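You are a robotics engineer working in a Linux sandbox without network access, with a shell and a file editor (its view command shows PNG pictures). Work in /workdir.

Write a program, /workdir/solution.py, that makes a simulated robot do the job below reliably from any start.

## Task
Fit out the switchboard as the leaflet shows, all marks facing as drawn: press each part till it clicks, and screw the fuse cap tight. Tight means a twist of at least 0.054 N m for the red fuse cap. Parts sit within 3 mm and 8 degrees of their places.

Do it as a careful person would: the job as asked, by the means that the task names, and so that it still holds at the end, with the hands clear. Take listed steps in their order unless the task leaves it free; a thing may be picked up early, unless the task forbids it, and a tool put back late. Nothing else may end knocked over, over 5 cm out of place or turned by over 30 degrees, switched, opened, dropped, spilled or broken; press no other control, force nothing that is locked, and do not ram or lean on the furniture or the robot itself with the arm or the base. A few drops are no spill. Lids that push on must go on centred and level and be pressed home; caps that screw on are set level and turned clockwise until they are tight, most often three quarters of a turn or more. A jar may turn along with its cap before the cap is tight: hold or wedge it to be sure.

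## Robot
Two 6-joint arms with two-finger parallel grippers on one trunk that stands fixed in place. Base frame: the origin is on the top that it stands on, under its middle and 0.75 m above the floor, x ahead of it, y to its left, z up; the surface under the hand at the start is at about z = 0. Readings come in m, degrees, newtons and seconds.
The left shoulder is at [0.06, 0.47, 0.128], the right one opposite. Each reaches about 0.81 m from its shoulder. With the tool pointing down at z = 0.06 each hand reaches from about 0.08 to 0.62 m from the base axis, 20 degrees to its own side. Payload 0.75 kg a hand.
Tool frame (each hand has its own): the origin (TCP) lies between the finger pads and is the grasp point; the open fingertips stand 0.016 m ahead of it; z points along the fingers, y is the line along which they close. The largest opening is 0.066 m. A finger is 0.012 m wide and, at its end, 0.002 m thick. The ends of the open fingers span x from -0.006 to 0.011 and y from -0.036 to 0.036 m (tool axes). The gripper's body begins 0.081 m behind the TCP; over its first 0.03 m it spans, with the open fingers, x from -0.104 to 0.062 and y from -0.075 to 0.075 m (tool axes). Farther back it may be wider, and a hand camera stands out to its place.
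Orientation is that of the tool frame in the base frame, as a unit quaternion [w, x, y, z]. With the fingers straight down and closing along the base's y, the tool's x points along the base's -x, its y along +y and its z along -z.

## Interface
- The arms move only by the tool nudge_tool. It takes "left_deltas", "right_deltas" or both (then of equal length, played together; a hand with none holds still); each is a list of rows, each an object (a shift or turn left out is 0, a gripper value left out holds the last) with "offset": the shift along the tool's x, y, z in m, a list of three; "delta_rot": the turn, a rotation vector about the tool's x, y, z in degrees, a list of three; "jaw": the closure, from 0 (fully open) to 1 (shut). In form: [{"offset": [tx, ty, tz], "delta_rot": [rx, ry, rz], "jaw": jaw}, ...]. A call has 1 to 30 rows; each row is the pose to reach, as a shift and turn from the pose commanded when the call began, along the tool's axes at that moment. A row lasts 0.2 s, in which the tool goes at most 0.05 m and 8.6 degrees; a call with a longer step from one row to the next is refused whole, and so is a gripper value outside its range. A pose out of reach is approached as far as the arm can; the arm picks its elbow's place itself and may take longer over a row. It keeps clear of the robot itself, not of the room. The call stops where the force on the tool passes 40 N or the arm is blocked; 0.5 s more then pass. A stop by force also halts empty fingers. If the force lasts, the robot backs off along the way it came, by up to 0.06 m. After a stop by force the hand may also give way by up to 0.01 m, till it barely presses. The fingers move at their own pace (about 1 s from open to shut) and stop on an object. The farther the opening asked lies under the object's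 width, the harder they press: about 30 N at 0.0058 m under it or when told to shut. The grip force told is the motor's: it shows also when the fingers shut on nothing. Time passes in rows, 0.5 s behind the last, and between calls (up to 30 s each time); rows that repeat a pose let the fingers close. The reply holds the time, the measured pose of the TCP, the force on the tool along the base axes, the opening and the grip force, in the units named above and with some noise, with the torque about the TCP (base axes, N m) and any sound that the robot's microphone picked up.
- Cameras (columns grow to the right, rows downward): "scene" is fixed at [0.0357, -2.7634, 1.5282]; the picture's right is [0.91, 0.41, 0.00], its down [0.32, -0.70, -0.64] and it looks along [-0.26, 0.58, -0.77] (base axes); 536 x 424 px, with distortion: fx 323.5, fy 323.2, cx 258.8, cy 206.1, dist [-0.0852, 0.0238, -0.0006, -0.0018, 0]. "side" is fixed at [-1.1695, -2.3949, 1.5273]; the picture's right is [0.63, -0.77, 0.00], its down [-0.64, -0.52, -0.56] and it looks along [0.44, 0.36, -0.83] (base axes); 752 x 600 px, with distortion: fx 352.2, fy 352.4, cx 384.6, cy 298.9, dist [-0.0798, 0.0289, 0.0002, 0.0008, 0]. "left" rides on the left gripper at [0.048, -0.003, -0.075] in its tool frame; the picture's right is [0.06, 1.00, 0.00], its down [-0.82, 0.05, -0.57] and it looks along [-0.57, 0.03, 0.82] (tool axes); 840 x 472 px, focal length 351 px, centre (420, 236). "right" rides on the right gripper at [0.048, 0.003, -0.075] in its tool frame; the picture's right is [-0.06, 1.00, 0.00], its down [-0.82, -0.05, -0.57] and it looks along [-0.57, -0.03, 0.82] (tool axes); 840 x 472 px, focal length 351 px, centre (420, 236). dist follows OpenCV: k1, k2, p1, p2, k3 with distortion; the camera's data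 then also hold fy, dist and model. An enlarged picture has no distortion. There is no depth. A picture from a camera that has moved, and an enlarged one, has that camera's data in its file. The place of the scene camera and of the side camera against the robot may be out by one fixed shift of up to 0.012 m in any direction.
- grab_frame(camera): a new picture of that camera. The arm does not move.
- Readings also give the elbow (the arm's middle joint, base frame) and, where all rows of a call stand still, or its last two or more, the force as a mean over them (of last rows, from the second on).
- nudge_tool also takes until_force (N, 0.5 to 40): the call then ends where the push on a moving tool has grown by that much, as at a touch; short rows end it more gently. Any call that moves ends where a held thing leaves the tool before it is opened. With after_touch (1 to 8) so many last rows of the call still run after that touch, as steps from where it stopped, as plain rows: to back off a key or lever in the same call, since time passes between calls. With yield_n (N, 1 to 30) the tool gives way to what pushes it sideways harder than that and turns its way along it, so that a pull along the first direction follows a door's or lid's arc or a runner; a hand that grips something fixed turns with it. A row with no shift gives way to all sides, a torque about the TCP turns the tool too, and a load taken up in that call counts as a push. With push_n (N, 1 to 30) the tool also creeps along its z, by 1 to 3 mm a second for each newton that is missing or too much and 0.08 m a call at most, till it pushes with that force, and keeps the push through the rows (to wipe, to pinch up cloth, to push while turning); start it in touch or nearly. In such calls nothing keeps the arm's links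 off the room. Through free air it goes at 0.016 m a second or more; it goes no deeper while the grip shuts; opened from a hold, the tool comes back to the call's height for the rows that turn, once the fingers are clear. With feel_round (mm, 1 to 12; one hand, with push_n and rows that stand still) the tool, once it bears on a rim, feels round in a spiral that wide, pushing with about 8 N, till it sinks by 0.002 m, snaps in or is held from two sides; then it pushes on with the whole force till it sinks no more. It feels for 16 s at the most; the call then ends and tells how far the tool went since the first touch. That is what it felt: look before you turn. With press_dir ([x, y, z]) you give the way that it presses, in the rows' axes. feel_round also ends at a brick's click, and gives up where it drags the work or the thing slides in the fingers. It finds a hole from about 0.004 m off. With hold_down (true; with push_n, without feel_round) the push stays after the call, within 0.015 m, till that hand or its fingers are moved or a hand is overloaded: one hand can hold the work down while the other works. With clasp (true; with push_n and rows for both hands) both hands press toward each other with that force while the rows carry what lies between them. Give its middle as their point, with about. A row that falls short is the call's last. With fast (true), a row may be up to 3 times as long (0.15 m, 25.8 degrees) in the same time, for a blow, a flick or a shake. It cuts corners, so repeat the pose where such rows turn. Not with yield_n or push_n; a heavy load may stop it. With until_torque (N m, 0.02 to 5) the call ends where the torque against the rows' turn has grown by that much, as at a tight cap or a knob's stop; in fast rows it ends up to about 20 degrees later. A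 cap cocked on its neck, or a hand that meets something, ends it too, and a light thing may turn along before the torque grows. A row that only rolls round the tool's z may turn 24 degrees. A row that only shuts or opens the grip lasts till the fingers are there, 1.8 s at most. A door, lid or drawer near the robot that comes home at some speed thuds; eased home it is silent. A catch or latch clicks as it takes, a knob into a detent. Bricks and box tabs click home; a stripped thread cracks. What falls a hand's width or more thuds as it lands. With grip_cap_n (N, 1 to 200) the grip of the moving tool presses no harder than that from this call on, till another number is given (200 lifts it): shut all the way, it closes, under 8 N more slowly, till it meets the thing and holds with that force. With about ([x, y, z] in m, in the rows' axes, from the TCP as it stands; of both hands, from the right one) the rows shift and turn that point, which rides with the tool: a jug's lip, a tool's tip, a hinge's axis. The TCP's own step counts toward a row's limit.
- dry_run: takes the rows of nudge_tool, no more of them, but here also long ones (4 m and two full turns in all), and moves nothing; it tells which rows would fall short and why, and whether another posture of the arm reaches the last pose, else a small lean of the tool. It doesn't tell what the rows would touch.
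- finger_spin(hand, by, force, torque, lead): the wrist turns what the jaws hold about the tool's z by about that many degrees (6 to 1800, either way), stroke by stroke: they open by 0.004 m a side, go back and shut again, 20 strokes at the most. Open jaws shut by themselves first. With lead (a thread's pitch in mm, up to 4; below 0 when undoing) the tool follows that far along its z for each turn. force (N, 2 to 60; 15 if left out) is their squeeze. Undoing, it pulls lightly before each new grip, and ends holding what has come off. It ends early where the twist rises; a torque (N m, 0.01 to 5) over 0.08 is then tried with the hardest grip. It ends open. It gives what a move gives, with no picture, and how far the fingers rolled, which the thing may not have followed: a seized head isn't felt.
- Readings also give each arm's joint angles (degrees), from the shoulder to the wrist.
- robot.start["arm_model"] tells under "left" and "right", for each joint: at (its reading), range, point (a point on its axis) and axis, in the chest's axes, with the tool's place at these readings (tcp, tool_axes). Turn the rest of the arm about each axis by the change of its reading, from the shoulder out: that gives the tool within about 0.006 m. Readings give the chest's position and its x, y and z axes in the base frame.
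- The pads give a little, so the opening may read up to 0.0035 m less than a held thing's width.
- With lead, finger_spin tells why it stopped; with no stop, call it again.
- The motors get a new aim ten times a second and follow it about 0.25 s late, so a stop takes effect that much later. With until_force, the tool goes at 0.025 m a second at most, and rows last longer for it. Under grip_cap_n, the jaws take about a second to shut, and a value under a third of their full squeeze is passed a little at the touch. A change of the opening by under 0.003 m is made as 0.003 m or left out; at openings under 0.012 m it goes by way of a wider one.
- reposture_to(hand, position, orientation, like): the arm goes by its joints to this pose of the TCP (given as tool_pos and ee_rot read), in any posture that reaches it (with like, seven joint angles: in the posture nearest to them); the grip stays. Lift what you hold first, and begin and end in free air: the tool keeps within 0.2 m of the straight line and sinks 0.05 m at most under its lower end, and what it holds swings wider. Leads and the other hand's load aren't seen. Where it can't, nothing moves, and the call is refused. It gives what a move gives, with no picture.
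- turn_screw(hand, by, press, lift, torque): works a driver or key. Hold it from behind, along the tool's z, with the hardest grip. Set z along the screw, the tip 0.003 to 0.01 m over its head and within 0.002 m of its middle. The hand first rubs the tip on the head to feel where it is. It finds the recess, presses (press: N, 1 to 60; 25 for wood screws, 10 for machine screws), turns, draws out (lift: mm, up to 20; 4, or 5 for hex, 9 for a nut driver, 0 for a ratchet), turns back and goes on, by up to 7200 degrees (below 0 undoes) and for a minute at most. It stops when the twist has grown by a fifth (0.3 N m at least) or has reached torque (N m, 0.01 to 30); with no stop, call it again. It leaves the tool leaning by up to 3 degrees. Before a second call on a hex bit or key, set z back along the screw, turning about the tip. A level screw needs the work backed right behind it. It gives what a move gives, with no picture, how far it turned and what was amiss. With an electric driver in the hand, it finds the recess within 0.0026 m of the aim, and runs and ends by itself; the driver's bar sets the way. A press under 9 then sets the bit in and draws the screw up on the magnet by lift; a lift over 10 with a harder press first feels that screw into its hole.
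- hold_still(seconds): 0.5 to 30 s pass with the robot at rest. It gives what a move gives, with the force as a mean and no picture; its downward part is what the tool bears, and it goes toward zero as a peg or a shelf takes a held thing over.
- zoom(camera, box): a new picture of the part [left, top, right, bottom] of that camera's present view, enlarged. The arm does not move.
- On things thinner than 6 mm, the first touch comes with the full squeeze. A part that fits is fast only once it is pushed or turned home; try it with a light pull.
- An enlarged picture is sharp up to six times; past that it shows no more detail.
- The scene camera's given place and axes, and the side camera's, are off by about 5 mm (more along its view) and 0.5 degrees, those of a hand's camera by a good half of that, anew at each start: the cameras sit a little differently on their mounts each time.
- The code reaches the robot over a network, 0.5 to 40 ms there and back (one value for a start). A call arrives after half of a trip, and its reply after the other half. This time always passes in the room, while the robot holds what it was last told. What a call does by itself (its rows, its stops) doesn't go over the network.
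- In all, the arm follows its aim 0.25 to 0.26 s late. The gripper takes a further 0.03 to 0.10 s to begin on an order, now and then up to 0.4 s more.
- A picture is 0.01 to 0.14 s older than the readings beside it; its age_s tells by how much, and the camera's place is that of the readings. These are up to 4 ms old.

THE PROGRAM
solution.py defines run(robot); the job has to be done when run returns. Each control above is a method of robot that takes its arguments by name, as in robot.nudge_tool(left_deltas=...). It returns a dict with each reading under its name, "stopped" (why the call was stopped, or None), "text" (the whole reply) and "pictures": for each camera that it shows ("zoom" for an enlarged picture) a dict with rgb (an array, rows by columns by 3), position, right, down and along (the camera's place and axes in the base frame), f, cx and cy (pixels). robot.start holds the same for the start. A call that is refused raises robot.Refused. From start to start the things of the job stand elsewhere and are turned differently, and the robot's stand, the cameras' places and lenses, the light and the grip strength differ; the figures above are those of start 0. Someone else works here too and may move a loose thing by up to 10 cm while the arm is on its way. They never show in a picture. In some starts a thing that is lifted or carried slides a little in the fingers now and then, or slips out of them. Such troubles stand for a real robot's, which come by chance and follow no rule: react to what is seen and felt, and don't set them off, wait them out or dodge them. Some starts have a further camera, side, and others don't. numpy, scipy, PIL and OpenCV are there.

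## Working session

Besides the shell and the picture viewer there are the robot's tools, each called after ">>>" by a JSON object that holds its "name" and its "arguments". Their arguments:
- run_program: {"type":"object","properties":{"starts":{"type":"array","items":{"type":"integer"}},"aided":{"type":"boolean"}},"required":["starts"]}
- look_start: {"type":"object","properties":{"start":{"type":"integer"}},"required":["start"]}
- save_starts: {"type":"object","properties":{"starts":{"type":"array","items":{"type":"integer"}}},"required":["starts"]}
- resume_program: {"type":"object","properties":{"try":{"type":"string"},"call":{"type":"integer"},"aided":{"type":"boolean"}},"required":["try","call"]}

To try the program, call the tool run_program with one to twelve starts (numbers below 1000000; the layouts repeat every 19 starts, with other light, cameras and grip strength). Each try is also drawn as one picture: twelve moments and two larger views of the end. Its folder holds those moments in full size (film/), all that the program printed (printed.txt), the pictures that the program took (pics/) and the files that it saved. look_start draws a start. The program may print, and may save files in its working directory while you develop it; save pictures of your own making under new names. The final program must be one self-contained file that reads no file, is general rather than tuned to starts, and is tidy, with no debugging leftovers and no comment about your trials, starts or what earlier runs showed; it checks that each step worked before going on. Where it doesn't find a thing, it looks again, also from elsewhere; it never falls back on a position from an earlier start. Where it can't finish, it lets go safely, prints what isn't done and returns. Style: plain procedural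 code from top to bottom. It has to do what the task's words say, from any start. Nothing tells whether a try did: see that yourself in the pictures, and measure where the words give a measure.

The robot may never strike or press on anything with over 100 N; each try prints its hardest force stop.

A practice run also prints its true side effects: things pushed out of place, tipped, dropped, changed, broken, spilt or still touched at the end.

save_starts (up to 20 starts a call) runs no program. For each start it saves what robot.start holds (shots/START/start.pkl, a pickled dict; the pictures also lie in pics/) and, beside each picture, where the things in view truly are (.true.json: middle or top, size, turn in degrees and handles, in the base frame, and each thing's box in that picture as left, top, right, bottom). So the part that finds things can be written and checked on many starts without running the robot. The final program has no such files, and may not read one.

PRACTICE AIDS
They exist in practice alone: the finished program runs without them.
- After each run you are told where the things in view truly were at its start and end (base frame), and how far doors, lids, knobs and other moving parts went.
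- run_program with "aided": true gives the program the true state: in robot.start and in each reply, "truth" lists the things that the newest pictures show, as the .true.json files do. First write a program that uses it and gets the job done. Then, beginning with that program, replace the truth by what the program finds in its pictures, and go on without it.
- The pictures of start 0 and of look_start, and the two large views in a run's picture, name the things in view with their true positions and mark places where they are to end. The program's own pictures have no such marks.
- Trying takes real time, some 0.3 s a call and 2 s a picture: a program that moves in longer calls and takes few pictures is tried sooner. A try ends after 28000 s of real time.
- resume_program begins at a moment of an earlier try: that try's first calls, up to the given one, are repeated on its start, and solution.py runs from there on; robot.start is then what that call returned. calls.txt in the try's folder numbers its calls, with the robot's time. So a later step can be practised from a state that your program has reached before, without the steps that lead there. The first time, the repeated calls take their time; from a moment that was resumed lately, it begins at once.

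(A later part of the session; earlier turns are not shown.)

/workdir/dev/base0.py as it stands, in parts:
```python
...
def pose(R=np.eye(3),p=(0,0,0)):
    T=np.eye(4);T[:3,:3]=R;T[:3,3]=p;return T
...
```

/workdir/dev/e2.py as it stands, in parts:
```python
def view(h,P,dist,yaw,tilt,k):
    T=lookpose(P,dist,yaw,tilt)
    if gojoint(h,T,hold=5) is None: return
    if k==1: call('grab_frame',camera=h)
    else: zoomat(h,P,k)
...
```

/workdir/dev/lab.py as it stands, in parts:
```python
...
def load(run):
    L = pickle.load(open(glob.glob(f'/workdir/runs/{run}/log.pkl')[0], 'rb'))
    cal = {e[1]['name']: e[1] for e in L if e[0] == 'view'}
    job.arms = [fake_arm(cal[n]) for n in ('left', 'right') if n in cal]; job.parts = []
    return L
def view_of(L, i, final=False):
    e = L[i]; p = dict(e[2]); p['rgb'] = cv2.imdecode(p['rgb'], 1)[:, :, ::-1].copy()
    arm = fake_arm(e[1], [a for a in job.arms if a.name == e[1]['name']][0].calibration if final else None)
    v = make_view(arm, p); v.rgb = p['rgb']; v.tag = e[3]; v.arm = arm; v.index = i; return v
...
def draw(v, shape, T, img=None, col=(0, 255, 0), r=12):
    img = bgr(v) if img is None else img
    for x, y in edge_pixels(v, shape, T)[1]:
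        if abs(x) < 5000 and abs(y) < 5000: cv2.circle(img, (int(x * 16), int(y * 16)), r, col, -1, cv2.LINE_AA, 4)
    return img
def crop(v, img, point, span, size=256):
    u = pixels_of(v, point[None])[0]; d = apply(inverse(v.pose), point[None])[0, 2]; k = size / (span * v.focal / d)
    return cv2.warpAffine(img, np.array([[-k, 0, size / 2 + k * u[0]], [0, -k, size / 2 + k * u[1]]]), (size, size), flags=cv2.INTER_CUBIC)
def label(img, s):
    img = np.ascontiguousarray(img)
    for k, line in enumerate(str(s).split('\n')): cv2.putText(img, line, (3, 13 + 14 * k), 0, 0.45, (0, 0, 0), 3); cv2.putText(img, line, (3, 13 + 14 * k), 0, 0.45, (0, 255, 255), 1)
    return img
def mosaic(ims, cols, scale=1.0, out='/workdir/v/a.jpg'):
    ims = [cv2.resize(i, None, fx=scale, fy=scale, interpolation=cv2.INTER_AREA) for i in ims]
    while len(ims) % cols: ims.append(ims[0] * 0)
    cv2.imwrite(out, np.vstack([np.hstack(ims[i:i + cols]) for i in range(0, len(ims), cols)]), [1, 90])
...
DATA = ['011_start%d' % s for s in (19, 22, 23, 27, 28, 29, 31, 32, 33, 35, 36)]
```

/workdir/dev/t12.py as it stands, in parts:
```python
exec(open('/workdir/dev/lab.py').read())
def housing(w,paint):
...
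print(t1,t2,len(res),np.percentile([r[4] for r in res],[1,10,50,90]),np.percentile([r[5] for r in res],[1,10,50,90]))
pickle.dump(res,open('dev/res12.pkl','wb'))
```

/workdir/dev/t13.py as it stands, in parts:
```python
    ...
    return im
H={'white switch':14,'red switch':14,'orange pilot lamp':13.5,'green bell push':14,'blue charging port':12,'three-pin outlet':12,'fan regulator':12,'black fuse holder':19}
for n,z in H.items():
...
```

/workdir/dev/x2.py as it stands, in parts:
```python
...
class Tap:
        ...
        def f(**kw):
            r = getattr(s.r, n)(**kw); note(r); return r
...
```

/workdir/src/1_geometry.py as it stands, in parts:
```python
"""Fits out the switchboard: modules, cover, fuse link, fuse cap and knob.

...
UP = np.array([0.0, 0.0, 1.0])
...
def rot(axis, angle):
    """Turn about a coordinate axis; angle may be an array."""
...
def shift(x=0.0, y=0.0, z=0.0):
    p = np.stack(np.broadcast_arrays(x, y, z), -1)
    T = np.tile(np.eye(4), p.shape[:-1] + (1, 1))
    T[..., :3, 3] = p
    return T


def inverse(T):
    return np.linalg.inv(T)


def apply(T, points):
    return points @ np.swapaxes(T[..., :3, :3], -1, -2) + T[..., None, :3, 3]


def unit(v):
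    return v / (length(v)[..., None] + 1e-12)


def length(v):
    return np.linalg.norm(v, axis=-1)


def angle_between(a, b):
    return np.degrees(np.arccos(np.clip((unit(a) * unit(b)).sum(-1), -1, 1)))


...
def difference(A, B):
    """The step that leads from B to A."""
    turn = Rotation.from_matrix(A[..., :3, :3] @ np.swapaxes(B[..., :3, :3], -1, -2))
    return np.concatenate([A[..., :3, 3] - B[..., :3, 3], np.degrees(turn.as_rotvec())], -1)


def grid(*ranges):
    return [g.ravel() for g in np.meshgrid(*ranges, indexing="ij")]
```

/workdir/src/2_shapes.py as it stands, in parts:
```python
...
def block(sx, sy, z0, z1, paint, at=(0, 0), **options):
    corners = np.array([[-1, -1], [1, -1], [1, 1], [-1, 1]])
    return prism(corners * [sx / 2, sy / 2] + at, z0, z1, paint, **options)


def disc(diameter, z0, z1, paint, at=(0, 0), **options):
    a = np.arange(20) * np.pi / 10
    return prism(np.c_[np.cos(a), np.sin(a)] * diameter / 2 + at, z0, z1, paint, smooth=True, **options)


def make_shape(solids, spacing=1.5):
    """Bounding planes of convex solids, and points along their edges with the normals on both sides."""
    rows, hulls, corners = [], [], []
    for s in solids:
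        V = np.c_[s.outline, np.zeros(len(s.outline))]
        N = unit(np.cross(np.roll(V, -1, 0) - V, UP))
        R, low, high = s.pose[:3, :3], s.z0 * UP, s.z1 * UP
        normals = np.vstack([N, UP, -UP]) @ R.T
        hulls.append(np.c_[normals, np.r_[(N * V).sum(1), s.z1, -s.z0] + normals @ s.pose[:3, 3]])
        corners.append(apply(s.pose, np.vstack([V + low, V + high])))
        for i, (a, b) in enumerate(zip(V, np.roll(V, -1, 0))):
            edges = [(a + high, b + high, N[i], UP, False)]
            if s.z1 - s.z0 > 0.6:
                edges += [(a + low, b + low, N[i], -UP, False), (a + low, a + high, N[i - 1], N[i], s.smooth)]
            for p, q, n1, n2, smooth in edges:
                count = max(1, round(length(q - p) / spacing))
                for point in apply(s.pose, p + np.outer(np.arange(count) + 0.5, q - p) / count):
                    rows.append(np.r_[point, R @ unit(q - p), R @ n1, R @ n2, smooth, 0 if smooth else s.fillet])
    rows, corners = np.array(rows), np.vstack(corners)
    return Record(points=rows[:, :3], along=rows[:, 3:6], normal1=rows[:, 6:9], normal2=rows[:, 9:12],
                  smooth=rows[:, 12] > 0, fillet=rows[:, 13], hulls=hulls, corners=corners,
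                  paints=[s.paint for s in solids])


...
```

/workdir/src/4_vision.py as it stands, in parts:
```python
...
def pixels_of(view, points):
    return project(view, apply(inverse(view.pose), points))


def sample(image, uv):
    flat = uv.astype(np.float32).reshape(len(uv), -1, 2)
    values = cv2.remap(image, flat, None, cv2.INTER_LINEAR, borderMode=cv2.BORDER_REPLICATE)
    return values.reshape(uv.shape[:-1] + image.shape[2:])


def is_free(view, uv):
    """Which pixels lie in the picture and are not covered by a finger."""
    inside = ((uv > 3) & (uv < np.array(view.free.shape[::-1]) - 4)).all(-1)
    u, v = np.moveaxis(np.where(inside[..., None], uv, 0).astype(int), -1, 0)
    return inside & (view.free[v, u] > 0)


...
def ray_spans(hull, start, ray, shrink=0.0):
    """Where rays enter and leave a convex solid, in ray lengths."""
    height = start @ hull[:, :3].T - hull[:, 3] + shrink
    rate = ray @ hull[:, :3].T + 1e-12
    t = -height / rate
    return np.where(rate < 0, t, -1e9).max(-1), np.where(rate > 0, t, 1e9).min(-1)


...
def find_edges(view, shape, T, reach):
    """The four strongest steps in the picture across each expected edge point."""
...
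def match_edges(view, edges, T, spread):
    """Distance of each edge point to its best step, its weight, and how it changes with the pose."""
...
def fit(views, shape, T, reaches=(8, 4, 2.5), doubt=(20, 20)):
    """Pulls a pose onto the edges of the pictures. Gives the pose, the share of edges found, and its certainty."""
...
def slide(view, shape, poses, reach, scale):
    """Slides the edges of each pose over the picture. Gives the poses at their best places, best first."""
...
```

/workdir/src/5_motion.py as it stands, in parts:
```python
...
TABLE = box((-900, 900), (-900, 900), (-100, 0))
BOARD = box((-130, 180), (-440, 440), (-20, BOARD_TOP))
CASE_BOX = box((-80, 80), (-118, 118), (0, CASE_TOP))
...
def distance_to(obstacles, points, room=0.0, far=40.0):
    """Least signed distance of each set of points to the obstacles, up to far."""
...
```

View /workdir/v/a.jpg

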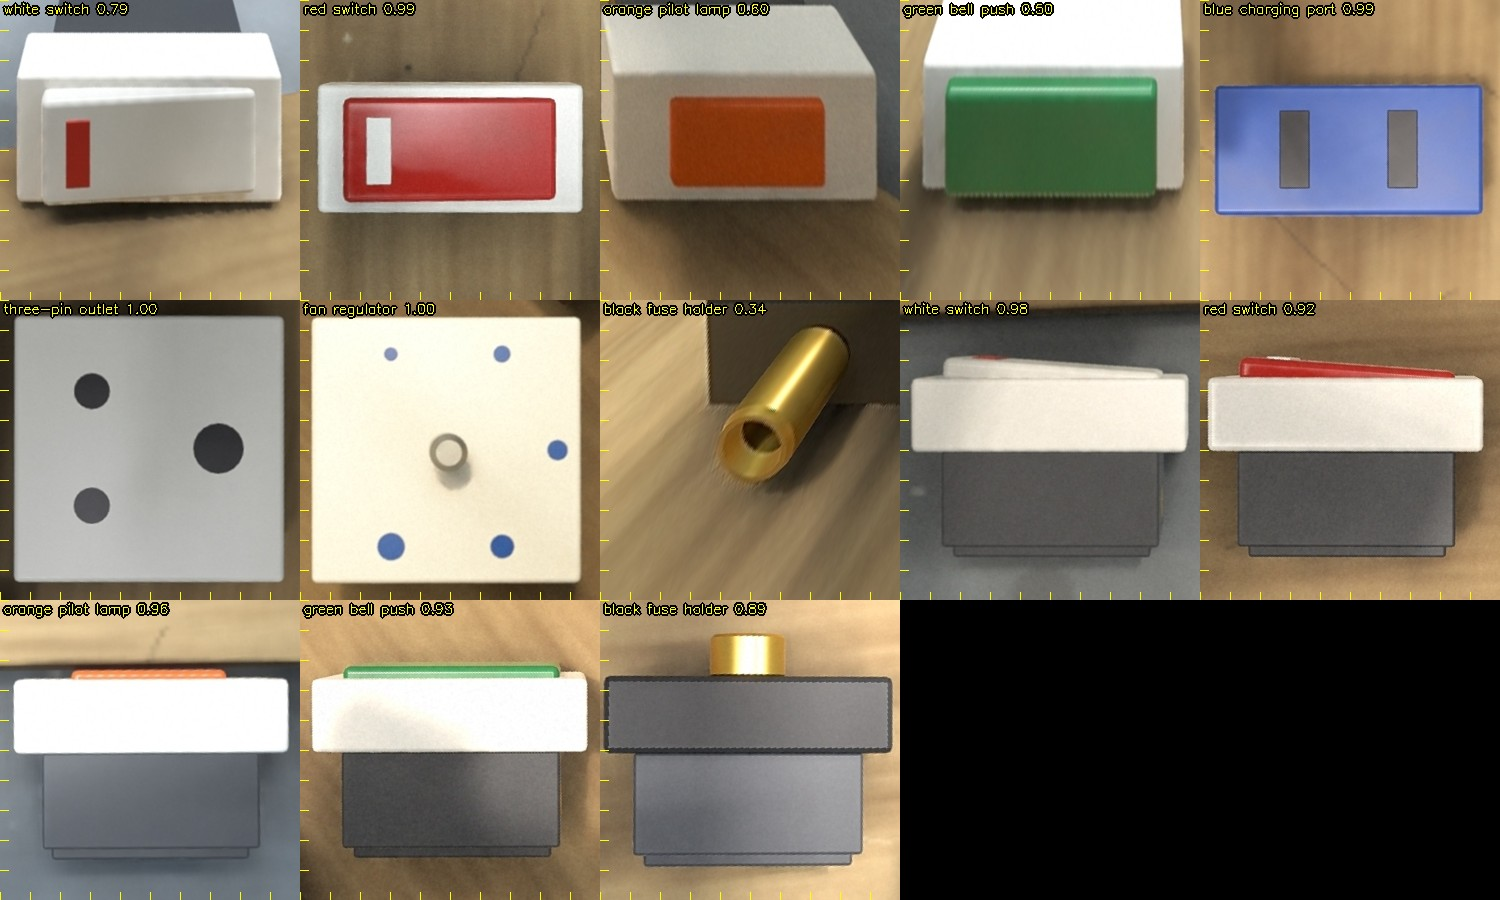

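```bash
cd /workdir; cat >> src/2_shapes.py <<'E'
def housing(width, paint):
    """A module: face slab above z = 0, body and foot below; its mark is toward +x."""
    return [block(45, width, 0, 12, paint, fillet=0.5), block(36, width - 2.6, -16, 0, "dark", fillet=0.4),
            block(33, width - 5.6, -18, -16, "dark", fillet=0.3)]


def rocker(paint, mark):
    tilt = shift(z=14.2) @ rot(Y, -4)
    return [block(35, 17, -3.5, 0, paint, pose=tilt, fillet=0.9), block(4, 11, 0, 0.2, mark, (12, 0), pose=tilt)]


def make_kind(family, solids, symmetry=1):
    """Symmetry counts the turns about z that leave the part the same; 0 stands for any turn."""
    return Record(family=family, shape=make_shape(solids), symmetry=symmetry)


NARROW, WIDE = 21.6, 44.2
KINDS = {
    "white switch": make_kind("narrow", housing(NARROW, "white") + rocker("white", "red")),
    "red switch": make_kind("narrow", housing(NARROW, "white") + rocker("red", "white")),
    "lamp": make_kind("narrow", housing(NARROW, "white") + [block(26, 13, 12, 13.5, "orange", fillet=0.7)], 2),
    "bell push": make_kind("narrow", housing(NARROW, "white") + [block(35, 17, 12, 14, "green", fillet=0.9)], 2),
    "blank": make_kind("narrow", housing(NARROW, "grey"), 2),
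    "charging port": make_kind("narrow", housing(NARROW, "blue")
                               + [block(5, 13, 12, 12.2, "dark", (x, 0)) for x in (-9, 9)], 2),
    "fuse holder": make_kind("narrow", housing(NARROW, "black") + [disc(12.4, 12, 19, "brass")], 2),
    "outlet": make_kind("wide", housing(WIDE, "white") + [
        disc(d, 12, 12.2, "dark", at) for d, at in ((8.4, (11.4, 0)), (6, (-9.7, 9.5)), (6, (-9.7, -9.5)))]),
    "regulator": make_kind("wide", housing(WIDE, "white") + [disc(6, 12, 21, "grey", fillet=1)] + [
        disc(2.2 + 0.6 * i, 12, 12.2, "blue", 18.5 * rot(Z, 120 - 60 * i)[:2, 0]) for i in range(5)]),
    "knob": make_kind("knob", [disc(28, 0, 16, "blue", fillet=0.8), block(11, 3.2, 16, 16.2, "white", (7, 0)),
                               disc(6.5, -0.1, 0, "black")]),
    "fuse cap": make_kind("cap", [disc(19.2, 0, 24, "red", fillet=0.6), disc(20, 6, 22.5, "red"),
                                  disc(13, -0.1, 0, "red")], 0),
    "fuse link": make_kind("link", [disc(6, -16, -10, "grey", fillet=0.6), disc(5.8, -10, 10, "white"),
                                    disc(6, 10, 16, "grey", fillet=0.6)], 0),
    "cover": make_kind("cover", [block(x, y, 0, 8, "gold", at, fillet=0.4) for x, y, at in (
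        (32, 236, (0, 0)), (18, 236, (71, 0)), (18, 236, (-71, 0)), (160, 27, (0, 104.5)), (160, 27, (0, -104.5)))], 2),
}
HOUSINGS = {"narrow": make_shape(housing(NARROW, "any")), "wide": make_shape(housing(WIDE, "white"))}


E
cat >> src/4_vision.py <<'E'
def paints_along(shape, T, eye, rays):
    """Index of the solid that each ray meets first, or -1."""
    local = inverse(T)
    start, rays = apply(local, eye[None])[0], rays @ local[:3, :3].T
    spans = np.array([ray_spans(hull, start, rays) for hull in shape.hulls])
    depth = np.where(spans[:, 0] < spans[:, 1], spans[:, 0], np.inf)
    return np.where(np.isfinite(depth.min(0)), depth.argmin(0), -1)


def patch(view, point, radius, pitch=0.8):
    """Rays round a point, pitch mm apart there, and the colours along them."""
    steps = np.arange(-radius, radius, pitch)
    a, b = grid(steps, steps)
    sight = unit(point - view.pose[:3, 3])
    across = unit(np.cross(sight, view.pose[:3, 1]))
    spots = (point + np.outer(a, across) + np.outer(b, np.cross(sight, across)))[np.hypot(a, b) < radius]
    uv = pixels_of(view, spots)
    free = is_free(view, uv)
    colours = sample(view.image, uv[free]) if free.any() else np.zeros((0, 3))
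    return spots[free] - view.pose[:3, 3], colours


E
cat > dev/t14.py <<'E'
exec(open('/workdir/dev/lab.py').read())
res=pickle.load(open('dev/res12.pkl','rb'))
NAME={'white switch':'white switch','red switch':'red switch','orange pilot lamp':'lamp','green bell push':'bell push','grey blank':'blank','blue charging port':'charging port','black fuse holder':'fuse holder','three-pin outlet':'outlet','fan regulator':'regulator','blue regulator knob':'knob','red fuse cap':'fuse cap','ceramic fuse link':'fuse link','gold cover frame':'cover'}
S={}
for run in DATA:
    L=load(run)
    for r in res:
        if r[0]!=run or r[5]<0.45: continue
        k=KINDS[NAME[r[1]]];V=[view_of(L,i) for i in r[2][1:]]
        T=max([fit(V,k.shape,r[3]@rot(Z,a),(4,2.5)) for a in ((0,180) if k.family=='narrow' else (0,90,180,270))],key=lambda f:f[1])[0]
        for v in V:
            Tv=fit([v],k.shape,T,(4,2.5),(1,1))[0]
            rays,col=patch(v,T[:3,3],45);eye=v.pose[:3,3]
            hs=np.array([paints_along(k.shape,shift(*d)@Tv,eye,rays) for d in np.r_[np.eye(3),-np.eye(3)]*0.4]);h=np.where((hs==hs[0]).all(0),hs[0],-2)
            ref=np.median(v.image[v.free>0].mean(1))
            g=eye+rays*((6-eye[2])/rays[:,2])[:,None];onb=(abs(g[:,0]-25)<150)&(abs(g[:,1])<435)&(np.maximum(abs(g[:,0])-110,abs(g[:,1])-150)>0);off=((abs(g[:,0]-25)>165)|(abs(g[:,1])>450))&(g[:,0]<185)
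            for j,p in list(enumerate(k.shape.paints))+[(-1,'wood'),(-1,'table')]:
                m=(h==j)&(onb if p=='wood' else off if p=='table' else True)
                if m.sum()>5:
                    c=np.log(col[m][np.random.randint(0,m.sum(),40)]+8);S.setdefault(p,[]).append(np.c_[c[:,0]-c[:,1],c[:,1]-c[:,2],np.exp(c).mean(1)-8,c.mean(1)-np.log(ref+8)])
im=np.full((700,1400,3),255,np.uint8);C=dict(white=(200,200,200),grey=(140,140,140),dark=(70,70,70),black=(0,0,0),red=(0,0,255),orange=(0,128,255),green=(0,160,0),blue=(255,0,0),brass=(0,220,220),wood=(60,110,160),table=(255,0,255))
for p,a in S.items():
    a=np.vstack(a);print(p,len(a)//40,np.percentile(a,[3,25,50,75,97],axis=0).T.round(2).tolist())
    for x in a[np.random.randint(0,len(a),900)]:
        cv2.circle(im,(int(250+x[0]*250),int(450-x[1]*250)),1,C[p],-1)
        if p in('white','grey','dark','black','table'): cv2.circle(im,(int(1050+x[1]*500),int(650-x[2]*2.5)),1,C[p],-1)
cv2.imwrite('v/a.jpg',im);pickle.dump(S,open('dev/colours.pkl','wb'))
E
time python3 dev/t14.py
```

```text
white 313 [[-0.05, -0.01, 0.0, 0.03, 0.1], [-0.02, 0.0, 0.03, 0.07, 0.15], [101.69, 182.44, 219.95, 246.71, 254.78], [-0.2, 0.38, 0.52, 0.62, 0.8]]
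grey 42 [[-0.06, -0.02, -0.01, 0.02, 0.1], [-0.07, -0.01, 0.03, 0.05, 0.15], [74.23, 126.64, 149.97, 187.6, 239.91], [-0.33, 0.14, 0.29, 0.43, 0.75]]
blue 93 [[-0.56, -0.39, -0.27, -0.18, -0.04], [-0.6, -0.52, -0.45, -0.36, -0.2], [64.23, 95.34, 119.25, 138.39, 172.4], [-0.73, -0.16, -0.02, 0.19, 0.45]]
wood 262 [[0.11, 0.14, 0.17, 0.2, 0.24], [0.24, 0.29, 0.32, 0.35, 0.43], [58.17, 101.85, 123.88, 147.25, 186.74], [-0.64, -0.15, -0.01, 0.1, 0.29]]
dark 497 [[-0.06, -0.02, 0.01, 0.04, 0.17], [-0.08, -0.03, 0.01, 0.06, 0.29], [27.61, 60.59, 80.59, 98.72, 138.24], [-1.3, -0.61, -0.39, -0.24, 0.03]]
red 27 [[0.51, 0.81, 1.0, 1.09, 1.23], [0.01, 0.18, 0.3, 0.36, 0.46], [34.81, 50.49, 65.3, 90.44, 151.96], [-1.18, -0.96, -0.83, -0.47, 0.14]]
orange 13 [[0.4, 0.56, 0.65, 0.7, 0.85], [0.28, 0.48, 0.58, 0.7, 1.19], [63.93, 97.79, 115.75, 139.14, 177.59], [-0.77, -0.38, -0.22, -0.1, 0.14]]
table 100 [[-0.1, -0.06, -0.03, -0.01, 0.05], [-0.07, -0.03, -0.01, 0.03, 0.11], [63.62, 95.62, 111.49, 132.8, 176.78], [-0.5, -0.18, -0.05, 0.03, 0.22]]
green 16 [[-0.78, -0.61, -0.49, -0.38, -0.06], [0.19, 0.32, 0.41, 0.47, 0.53], [52.85, 70.35, 99.07, 125.78, 176.69], [-0.83, -0.44, -0.31, -0.19, 0.28]]
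black 14 [[-0.06, -0.01, 0.0, 0.02, 0.18], [-0.05, -0.02, 0.01, 0.07, 0.32], [20.72, 42.6, 54.7, 71.78, 131.87], [-1.58, -1.01, -0.78, -0.52, -0.28]]
brass 12 [[0.0, 0.16, 0.2, 0.22, 0.31], [0.07, 0.66, 0.76, 0.81, 0.95], [26.28, 77.85, 100.41, 126.53, 247.49], [-1.42, -0.48, -0.31, -0.07, 0.51]]
real	0m24.601s
user	0m31.205s
sys	0m0.359s
```

View /workdir/v/a.jpg

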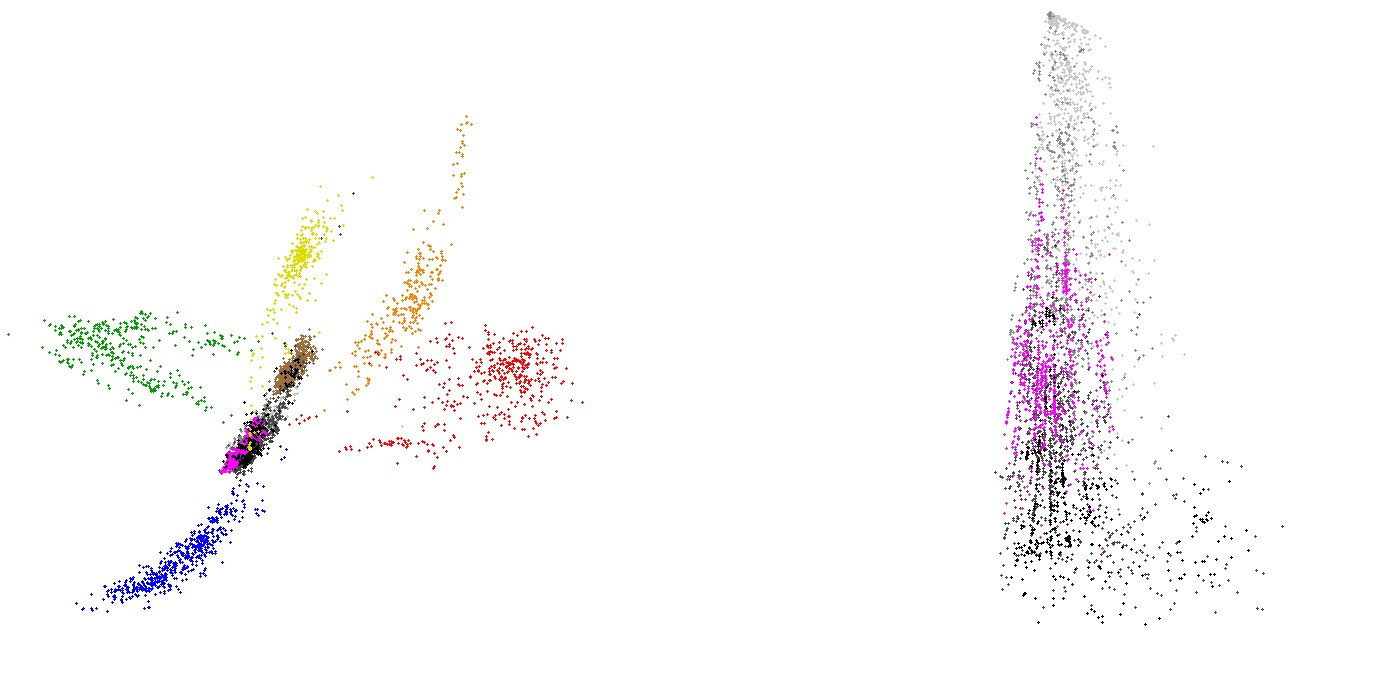

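```bash
cd /workdir; python3 - <<'E'
s=open('src/4_vision.py').read()
i=s.index('def paints_along')
open('src/4_vision.py','w').write(s[:i])
s=open('src/2_shapes.py').read()
s=s.replace('''    return Record(family=family, shape=make_shape(solids), symmetry=symmetry)
''','''    shape = make_shape(solids)
    return Record(family=family, shape=shape, symmetry=symmetry,
                  middle=(shape.corners.min(0) + shape.corners.max(0)) / 2)
''')
s=s.replace('''HOUSINGS = {"narrow": make_shape(housing(NARROW, "any")), "wide": make_shape(housing(WIDE, "white"))}
''','')
open('src/2_shapes.py','w').write(s)
E
cat > src/6_finding.py <<'E'
# ---------------------------------------------------------------- recognising parts

PAINTS = {  # a stretch in (log R/G, log G/B), its width, and the range of brightness
    "white": ((-0.02, 0), (0.08, 0.13), 0.05, 155, 255), "grey": ((-0.04, -0.04), (0.08, 0.13), 0.05, 90, 180),
    "dark": ((-0.03, -0.04), (0.1, 0.18), 0.06, 0, 110), "black": ((-0.03, -0.04), (0.1, 0.2), 0.06, 0, 75),
    "table": ((-0.07, -0.05), (0.04, 0.09), 0.04, 70, 160), "wood": ((0.12, 0.26), (0.23, 0.42), 0.04, 30, 230),
    "brass": ((0.13, 0.55), (0.27, 0.92), 0.08, 0, 255), "gold": ((0.06, 0.25), (0.2, 0.55), 0.05, 100, 255),
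    "orange": ((0.42, 0.33), (0.8, 0.85), 0.09, 0, 255), "red": ((0.45, 0.02), (1.15, 0.32), 0.14, 0, 255),
    "green": ((-0.25, 0.25), (-0.7, 0.45), 0.1, 0, 255), "blue": ((-0.06, -0.25), (-0.5, -0.6), 0.08, 0, 255)}


def likeness(colours, paint):
    """How well colours fit a paint, from 0 to 1."""
    a, b, width, dim, bright = PAINTS[paint]
    chroma, span = -np.diff(np.log(colours + 8), axis=-1) - a, np.subtract(b, a)
    off = chroma - np.clip(chroma @ span / (span @ span), 0, 1)[..., None] * span
    level = colours.mean(-1)
    shade = np.maximum(0, np.maximum(dim - level, level - bright)) / 40
    return np.exp(-0.5 * (off ** 2).sum(-1) / width ** 2) * (0.15 + 0.85 * np.exp(-0.5 * shade ** 2))


def crosses(b, eye, rays, grow=0.0):
    """Which rays from the eye meet an obstacle that is grown by so much."""
    hull = np.c_[np.vstack([np.eye(3), -np.eye(3)]), np.tile(b.half + grow, 2)]
    enter, leave = ray_spans(hull, apply(b.to_box, eye[None])[0], rays @ b.to_box[:3, :3].T)
    return np.maximum(enter, 0) < leave


def bare_likeness(eye, rays, colours):
    """How well colours fit the bare board, table or case along the rays."""
    grey = ~crosses(BOARD, eye, rays, -2) | crosses(CASE_BOX, eye, rays, 2)
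    return np.maximum(likeness(colours, "wood") * crosses(BOARD, eye, rays, 3), likeness(colours, "table") * grey)


def patch(view, point, radius=38, pitch=0.9):
    """Rays round a point, with what each paint gains along them over the bare background."""
    a, b = grid(*[np.arange(-radius, radius, pitch)] * 2)
    eye = view.pose[:3, 3]
    sight = unit(point - eye)
    across = unit(np.cross(sight, view.pose[:3, 1]))
    spots = (point + np.outer(a, across) + np.outer(b, np.cross(sight, across)))[np.hypot(a, b) < radius]
    uv = pixels_of(view, spots)
    free = is_free(view, uv)
    rays, colours = spots[free] - eye, sample(view.image, uv)[free]
    bare = np.log(bare_likeness(eye, rays, colours) + 0.12)
    gains = {paint: (np.log(likeness(colours, paint) + 0.02) - bare) * pitch ** 2 / 10 for paint in PAINTS}
    return Record(eye=eye, rays=rays, gains=gains)


def paint_evidence(spot, shape, T):
    local = inverse(T)
    start, rays = apply(local, spot.eye[None])[0], spot.rays @ local[:3, :3].T
    nearest, gain = np.full(len(rays), np.inf), np.zeros(len(rays))
    for hull, paint, (middle, radius) in zip(shape.hulls, shape.paints, shape.balls):
        i = np.flatnonzero(length(np.cross(rays, middle - start)) < radius * length(rays))
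        enter, leave = ray_spans(hull, start, rays[i])
        hit = (enter < leave) & (enter < nearest[i])
        nearest[i[hit]], gain[i[hit]] = enter[hit], spot.gains[paint][i[hit]]
    return gain.sum()


def scale_at(view, point):
    """Pixels per mm."""
    return view.focal / length(point - view.pose[:3, 3])


def edge_evidence(view, shape, T):
    """Edges found less edges missed, in mm, and the share found."""
    spread = max(1.2, 0.35 * scale_at(view, T[:3, 3]))
    edges = find_edges(view, shape, T, 2 * spread)
    if not edges:
        return 0.0, 0.0
    weight = match_edges(view, edges, T, spread)[1]
    return 1.5 * (weight - 0.3).sum(), weight.mean()


def fit_part(view, shape, T, coarse=2.0, doubt=(5, 15)):
    k = scale_at(view, T[:3, 3])
    return fit([view], shape, T, [max(2.0, k * r) for r in (4, 2, 1, 0.5) if r <= coarse], doubt)[0]


def ways_to_lie(name, point):
    """Poses round a point in which a part may stand, lie or lean."""
    kind = KINDS[name]
    leans = {"narrow": [(0, 0), (0, 180), (0, 84), (0, 45), (0, 65), (0, 116), (17, 88), (-17, 88)],
             "wide": [(0, 0), (0, 180), (0, 84), (75, 0)],
             "knob": [(0, 0), (0, 180), (0, 90), (0, 33), (0, 62), (0, 118), (0, 147)],
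             "cap": [(0, 0), (0, 180), (0, 90), (0, 60), (0, 120)],
             "link": [(0, 0), (0, 90), (0, 65)]}[kind.family]
    yaw, pitch, roll = np.array([(yaw, pitch, roll) for pitch, roll in leans for yaw in range(0, 360, 15)
                                 if pitch or roll % 180 or yaw < (180 if kind.family in ("narrow", "wide") else 1)]).T
    return shift(*point) @ rot(Z, yaw) @ rot(Y, pitch) @ rot(X, roll) @ shift(*-kind.middle)


def variants(family):
    """The parts of a family, each in the ways round that its outline can't tell apart."""
    turns = {"narrow": rot(Z, [0, 180]), "wide": rot(Z, [0, 90, 180, 270]), "knob": rot(Z, np.arange(0, 360, 15)),
             "cap": [np.eye(4), shift(z=24) @ rot(X, 180)]}.get(family, [np.eye(4)])
    return [(name, turn) for name, kind in KINDS.items() if kind.family == family
            for turn in turns[:len(turns) // max(1, kind.symmetry)]]


def middle_of(part):
    return apply(part.pose, KINDS[part.name].middle[None])[0]


def weigh(view, spot, family, T, trials=3):
    """Fits the likeliest parts of a family at about a pose. Gives them, the best first."""
    options = []
    for name, turn in variants(family):
        shape = KINDS[name].shape
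        options.append(Record(name=name, pose=T @ turn, evidence=paint_evidence(spot, shape, T @ turn)
                              + edge_evidence(view, shape, T @ turn)[0]))
    options.sort(key=lambda o: -o.evidence)
    for option in options[:trials]:
        shape = KINDS[option.name].shape
        option.pose = fit_part(view, shape, option.pose, 1)
        edges, option.share = edge_evidence(view, shape, option.pose)
        option.evidence = paint_evidence(spot, shape, option.pose) + edges
    return sorted(options[:trials], key=lambda o: -o.evidence) + options[trials:]


def hovering(name, T):
    """How far a part would be from resting on something."""
    points = apply(T, KINDS[name].shape.points)
    return abs(distance_to([TABLE, BOARD, CASE_BOX], points))


def recognise(view, point, reach=14, families=("narrow", "wide", "knob", "cap")):
    """The part that best explains the picture near a point, or None."""
    spot, k = patch(view, point, 30 + reach), scale_at(view, point)
    seen = {paint: (gain > 0.1).sum() for paint, gain in spot.gains.items()}
    patterns = ["blank", "outlet", "fuse link"] + ["knob"] * (seen["blue"] > 100) + ["bell push"] * (seen["green"] > 100) \
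        + ["fuse cap", "red switch"] * (seen["red"] > 100) + ["fuse holder"] * (seen["brass"] > 30)
    found = []
    for name in patterns:
        kind = KINDS[name]
        if kind.family in families:
            for T in slide(view, kind.shape, ways_to_lie(name, point), reach * k, min(1, 1.3 / k))[:8]:
                T = fit_part(view, kind.shape, T)
                if not any(f.name == name and length(difference(T, f.pose)) < 3 for f in found):
                    found.append(Record(name=name, pose=T, evidence=edge_evidence(view, kind.shape, T)[0]
                                        + paint_evidence(spot, kind.shape, T) - min(60, 2 * hovering(name, T) ** 2)))
    found.sort(key=lambda f: -f.evidence)
    best = None
    for i, guess in enumerate(found):
        if i < 3 or all(f.name != guess.name for f in found[:i]):
            options = weigh(view, spot, KINDS[guess.name].family, guess.pose, 2)
            merit = options[0].evidence - min(60, 2 * hovering(options[0].name, options[0].pose) ** 2)
            if best is None or merit > best[0]:
                best = merit, options[0]
    if best is None:
        return None
    options = weigh(view, spot, KINDS[best[1].name].family, best[1].pose)
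    options[0].rivals = options[1:]
    return options[0]


E
python3 - <<'E'
s=open('/workdir/src/2_shapes.py').read()
s=s.replace('''    rows, corners = np.array(rows), np.vstack(corners)
''','''    rows = np.array(rows)
''').replace('''hulls=hulls, corners=corners,
                  paints=[s.paint for s in solids])''','''hulls=hulls, corners=np.vstack(corners),
                  balls=[(c.mean(0), length(c - c.mean(0)).max()) for c in corners], paints=[s.paint for s in solids])''')
open('/workdir/src/2_shapes.py','w').write(s)
E
cat > dev/t15.py <<'E'
exec(open('/workdir/dev/lab.py').read())
NAME={'white switch':'white switch','red switch':'red switch','orange pilot lamp':'lamp','green bell push':'bell push','grey blank':'blank','blue charging port':'charging port','black fuse holder':'fuse holder','three-pin outlet':'outlet','fan regulator':'regulator','blue regulator knob':'knob','red fuse cap':'fuse cap'}
which=int(sys.argv[1]);ims=[];st=[];t=time.process_time()
for run in DATA:
    L=load(run);by={}
    for i,e in enumerate(L):
        if e[0]=='view' and isinstance(e[3],tuple): by.setdefault((e[3][1][0],tuple(e[3][1][1])),[]).append(i)
    for (n,p),idx in by.items():
        if n not in NAME or len(idx)!=3: continue
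        v=view_of(L,idx[which]);p=np.array(p);r=recognise(v,p*[1,1,0]+[0,0,20]+np.random.default_rng(idx[0]).normal(0,3,3)*[1,1,0])
        tilt=angle_between(r.pose[:3,2],UP);tt=v.tag[1][3];d=length(middle_of(r)-p);m=r.evidence-r.rivals[0].evidence
        ok=r.name==NAME[n] and abs(tilt-tt)<5 and d<4.5;st.append((ok,r.evidence,r.share,m))
        if not ok: ims.append(label(crop(v,draw(v,KINDS[r.name].shape,r.pose,r=6 if which==0 else 14),p,80,200),f'{run[9:]} {v.index} {NAME[n]} {tt}\n{r.name} {tilt:.0f} d{d:.0f}\ne{r.evidence:.0f} s{r.share:.2f} m{m:.0f}'))
st=np.array(st);print(which,len(st),st[:,0].sum(),(time.process_time()-t)/len(st),np.percentile(st[st[:,0]>0,1:],[0,3,10,50],axis=0).T.round(2).tolist())
mosaic(ims[:32],8,out=f'v/b{which}.jpg')
E
export OMP_NUM_THREADS=1 OPENBLAS_NUM_THREADS=1; (python3 dev/t15.py 0 & python3 dev/t15.py 1; wait); python3 -c "
import cv2,numpy as np
cv2.imwrite('v/a.jpg',np.vstack([cv2.imread(f'v/b{i}.jpg') for i in (0,1)]))"
```

```text
Traceback (most recent call last):
  File "/workdir/dev/t15.py", line 10, in <module>
    v=view_of(L,idx[which]);p=np.array(p);r=recognise(v,p*[1,1,0]+[0,0,20]+np.random.default_rng(idx[0]).normal(0,3,3)*[1,1,0])
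                                            ~~~~~~~~~^^^^^^^^^^^^^^^^^^^^^^^^^^^^^^^^^^^^^^^^^^^^^^^^^^^^^^^^^^^^^^^^^^^^^^^^^^
  File "/workdir/src/6_finding.py", line 133, in recognise
    patterns = ["blank", "outlet", "fuse link"] + ["knob"] * (seen["blue"] > 100) + ["bell push"] * (seen["green"] > 100) \
                                                  ~~~~~~~~~^~~~~~~~~~~~~~~~~~~~~~
TypeError: can't multiply sequence by non-int of type 'numpy.bool'
Traceback (most recent call last):
  File "/workdir/dev/t15.py", line 10, in <module>
    v=view_of(L,idx[which]);p=np.array(p);r=recognise(v,p*[1,1,0]+[0,0,20]+np.random.default_rng(idx[0]).normal(0,3,3)*[1,1,0])
                                            ~~~~~~~~~^^^^^^^^^^^^^^^^^^^^^^^^^^^^^^^^^^^^^^^^^^^^^^^^^^^^^^^^^^^^^^^^^^^^^^^^^^
  File "/workdir/src/6_finding.py", line 133, in recognise
    patterns = ["blank", "outlet", "fuse link"] + ["knob"] * (seen["blue"] > 100) + ["bell push"] * (seen["green"] > 100) \
                                                  ~~~~~~~~~^~~~~~~~~~~~~~~~~~~~~~
TypeError: can't multiply sequence by non-int of type 'numpy.bool'
[ WARN:0@0.007] global loadsave.cpp:275 findDecoder imread_('v/b0.jpg'): can't open/read file: check file path/integrity
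[ WARN:0@0.007] global loadsave.cpp:275 findDecoder imread_('v/b1.jpg'): can't open/read file: check file path/integrity
Traceback (most recent call last):
  File "<string>", line 3, in <module>
    cv2.imwrite('v/a.jpg',np.vstack([cv2.imread(f'v/b{i}.jpg') for i in (0,1)]))
    ~~~~~~~~~~~^^^^^^^^^^^^^^^^^^^^^^^^^^^^^^^^^^^^^^^^^^^^^^^^^^^^^^^^^^^^^^^^^
cv2.error: OpenCV(4.12.0) :-1: error: (-5:Bad argument) in function 'imwrite'
> Overload resolution failed:
>  - img data type = object is not supported
>  - Expected Ptr<cv::UMat> for argument 'img'
```

View /workdir/v/a.jpg

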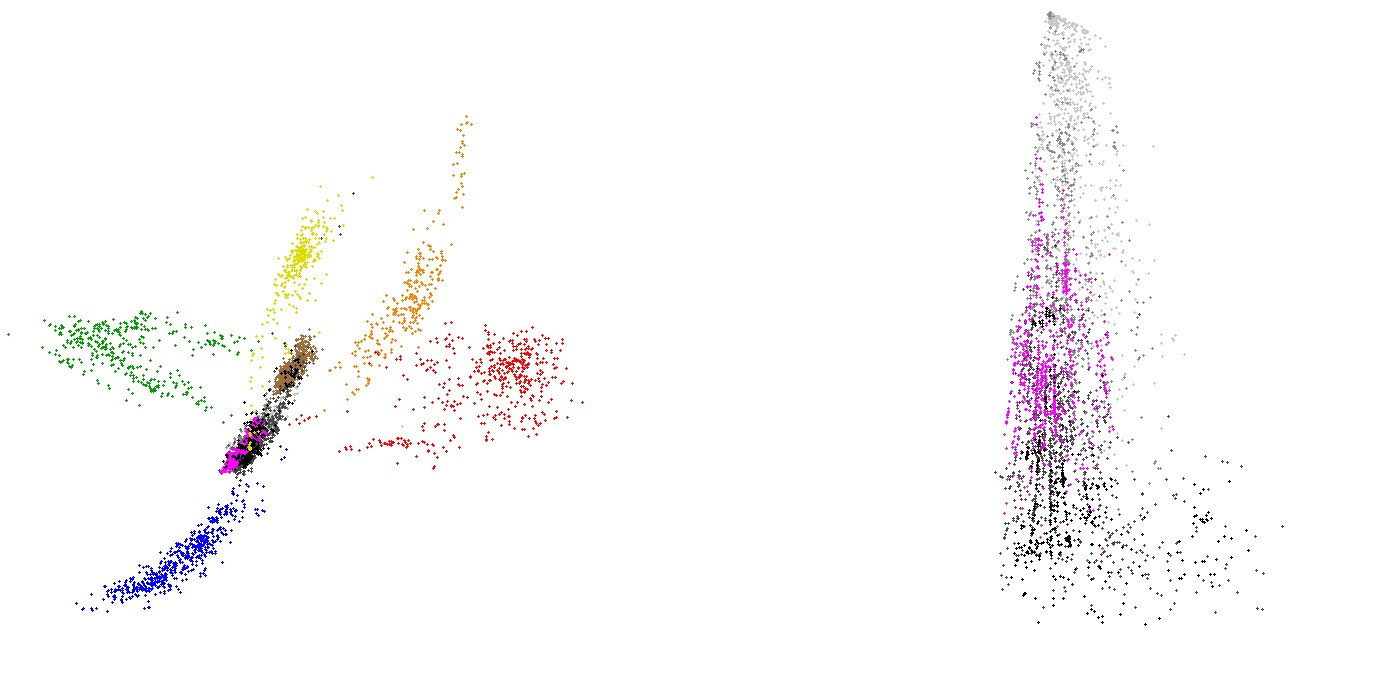

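```bash
cd /workdir; python3 - <<'E'
s=open('/workdir/src/6_finding.py').read()
a=s.index('    seen = {paint');b=s.index('    found = []')
s=s[:a]+'''    patterns = ["blank", "outlet", "fuse link"] + [
        name for name, paint, least in (("knob", "blue", 100), ("bell push", "green", 100), ("fuse cap", "red", 100),
                                        ("red switch", "red", 100), ("fuse holder", "brass", 30))
        if (spot.gains[paint] > 0.1).sum() > least]
'''+s[b:]
open('/workdir/src/6_finding.py','w').write(s)
E
cat > dev/r15.sh <<'E'
export OMP_NUM_THREADS=1 OPENBLAS_NUM_THREADS=1; (python3 dev/t15.py $1 & python3 dev/t15.py $2; wait); python3 -c "
import cv2,numpy as np
cv2.imwrite('v/a.jpg',np.vstack([cv2.imread(f'v/b{i}.jpg') for i in ($1,$2)]))"
E
bash dev/r15.sh 0 1
```

```text
1 172 143.0 0.8204708830755815 [[82.4, 100.85, 176.15, 430.21], [0.43, 0.48, 0.6, 0.76], [0.0, 4.06, 9.59, 39.37]]
0 172 131.0 0.8811769686453489 [[95.76, 109.22, 164.47, 412.07], [0.43, 0.48, 0.54, 0.68], [2.01, 4.13, 10.8, 33.14]]
```

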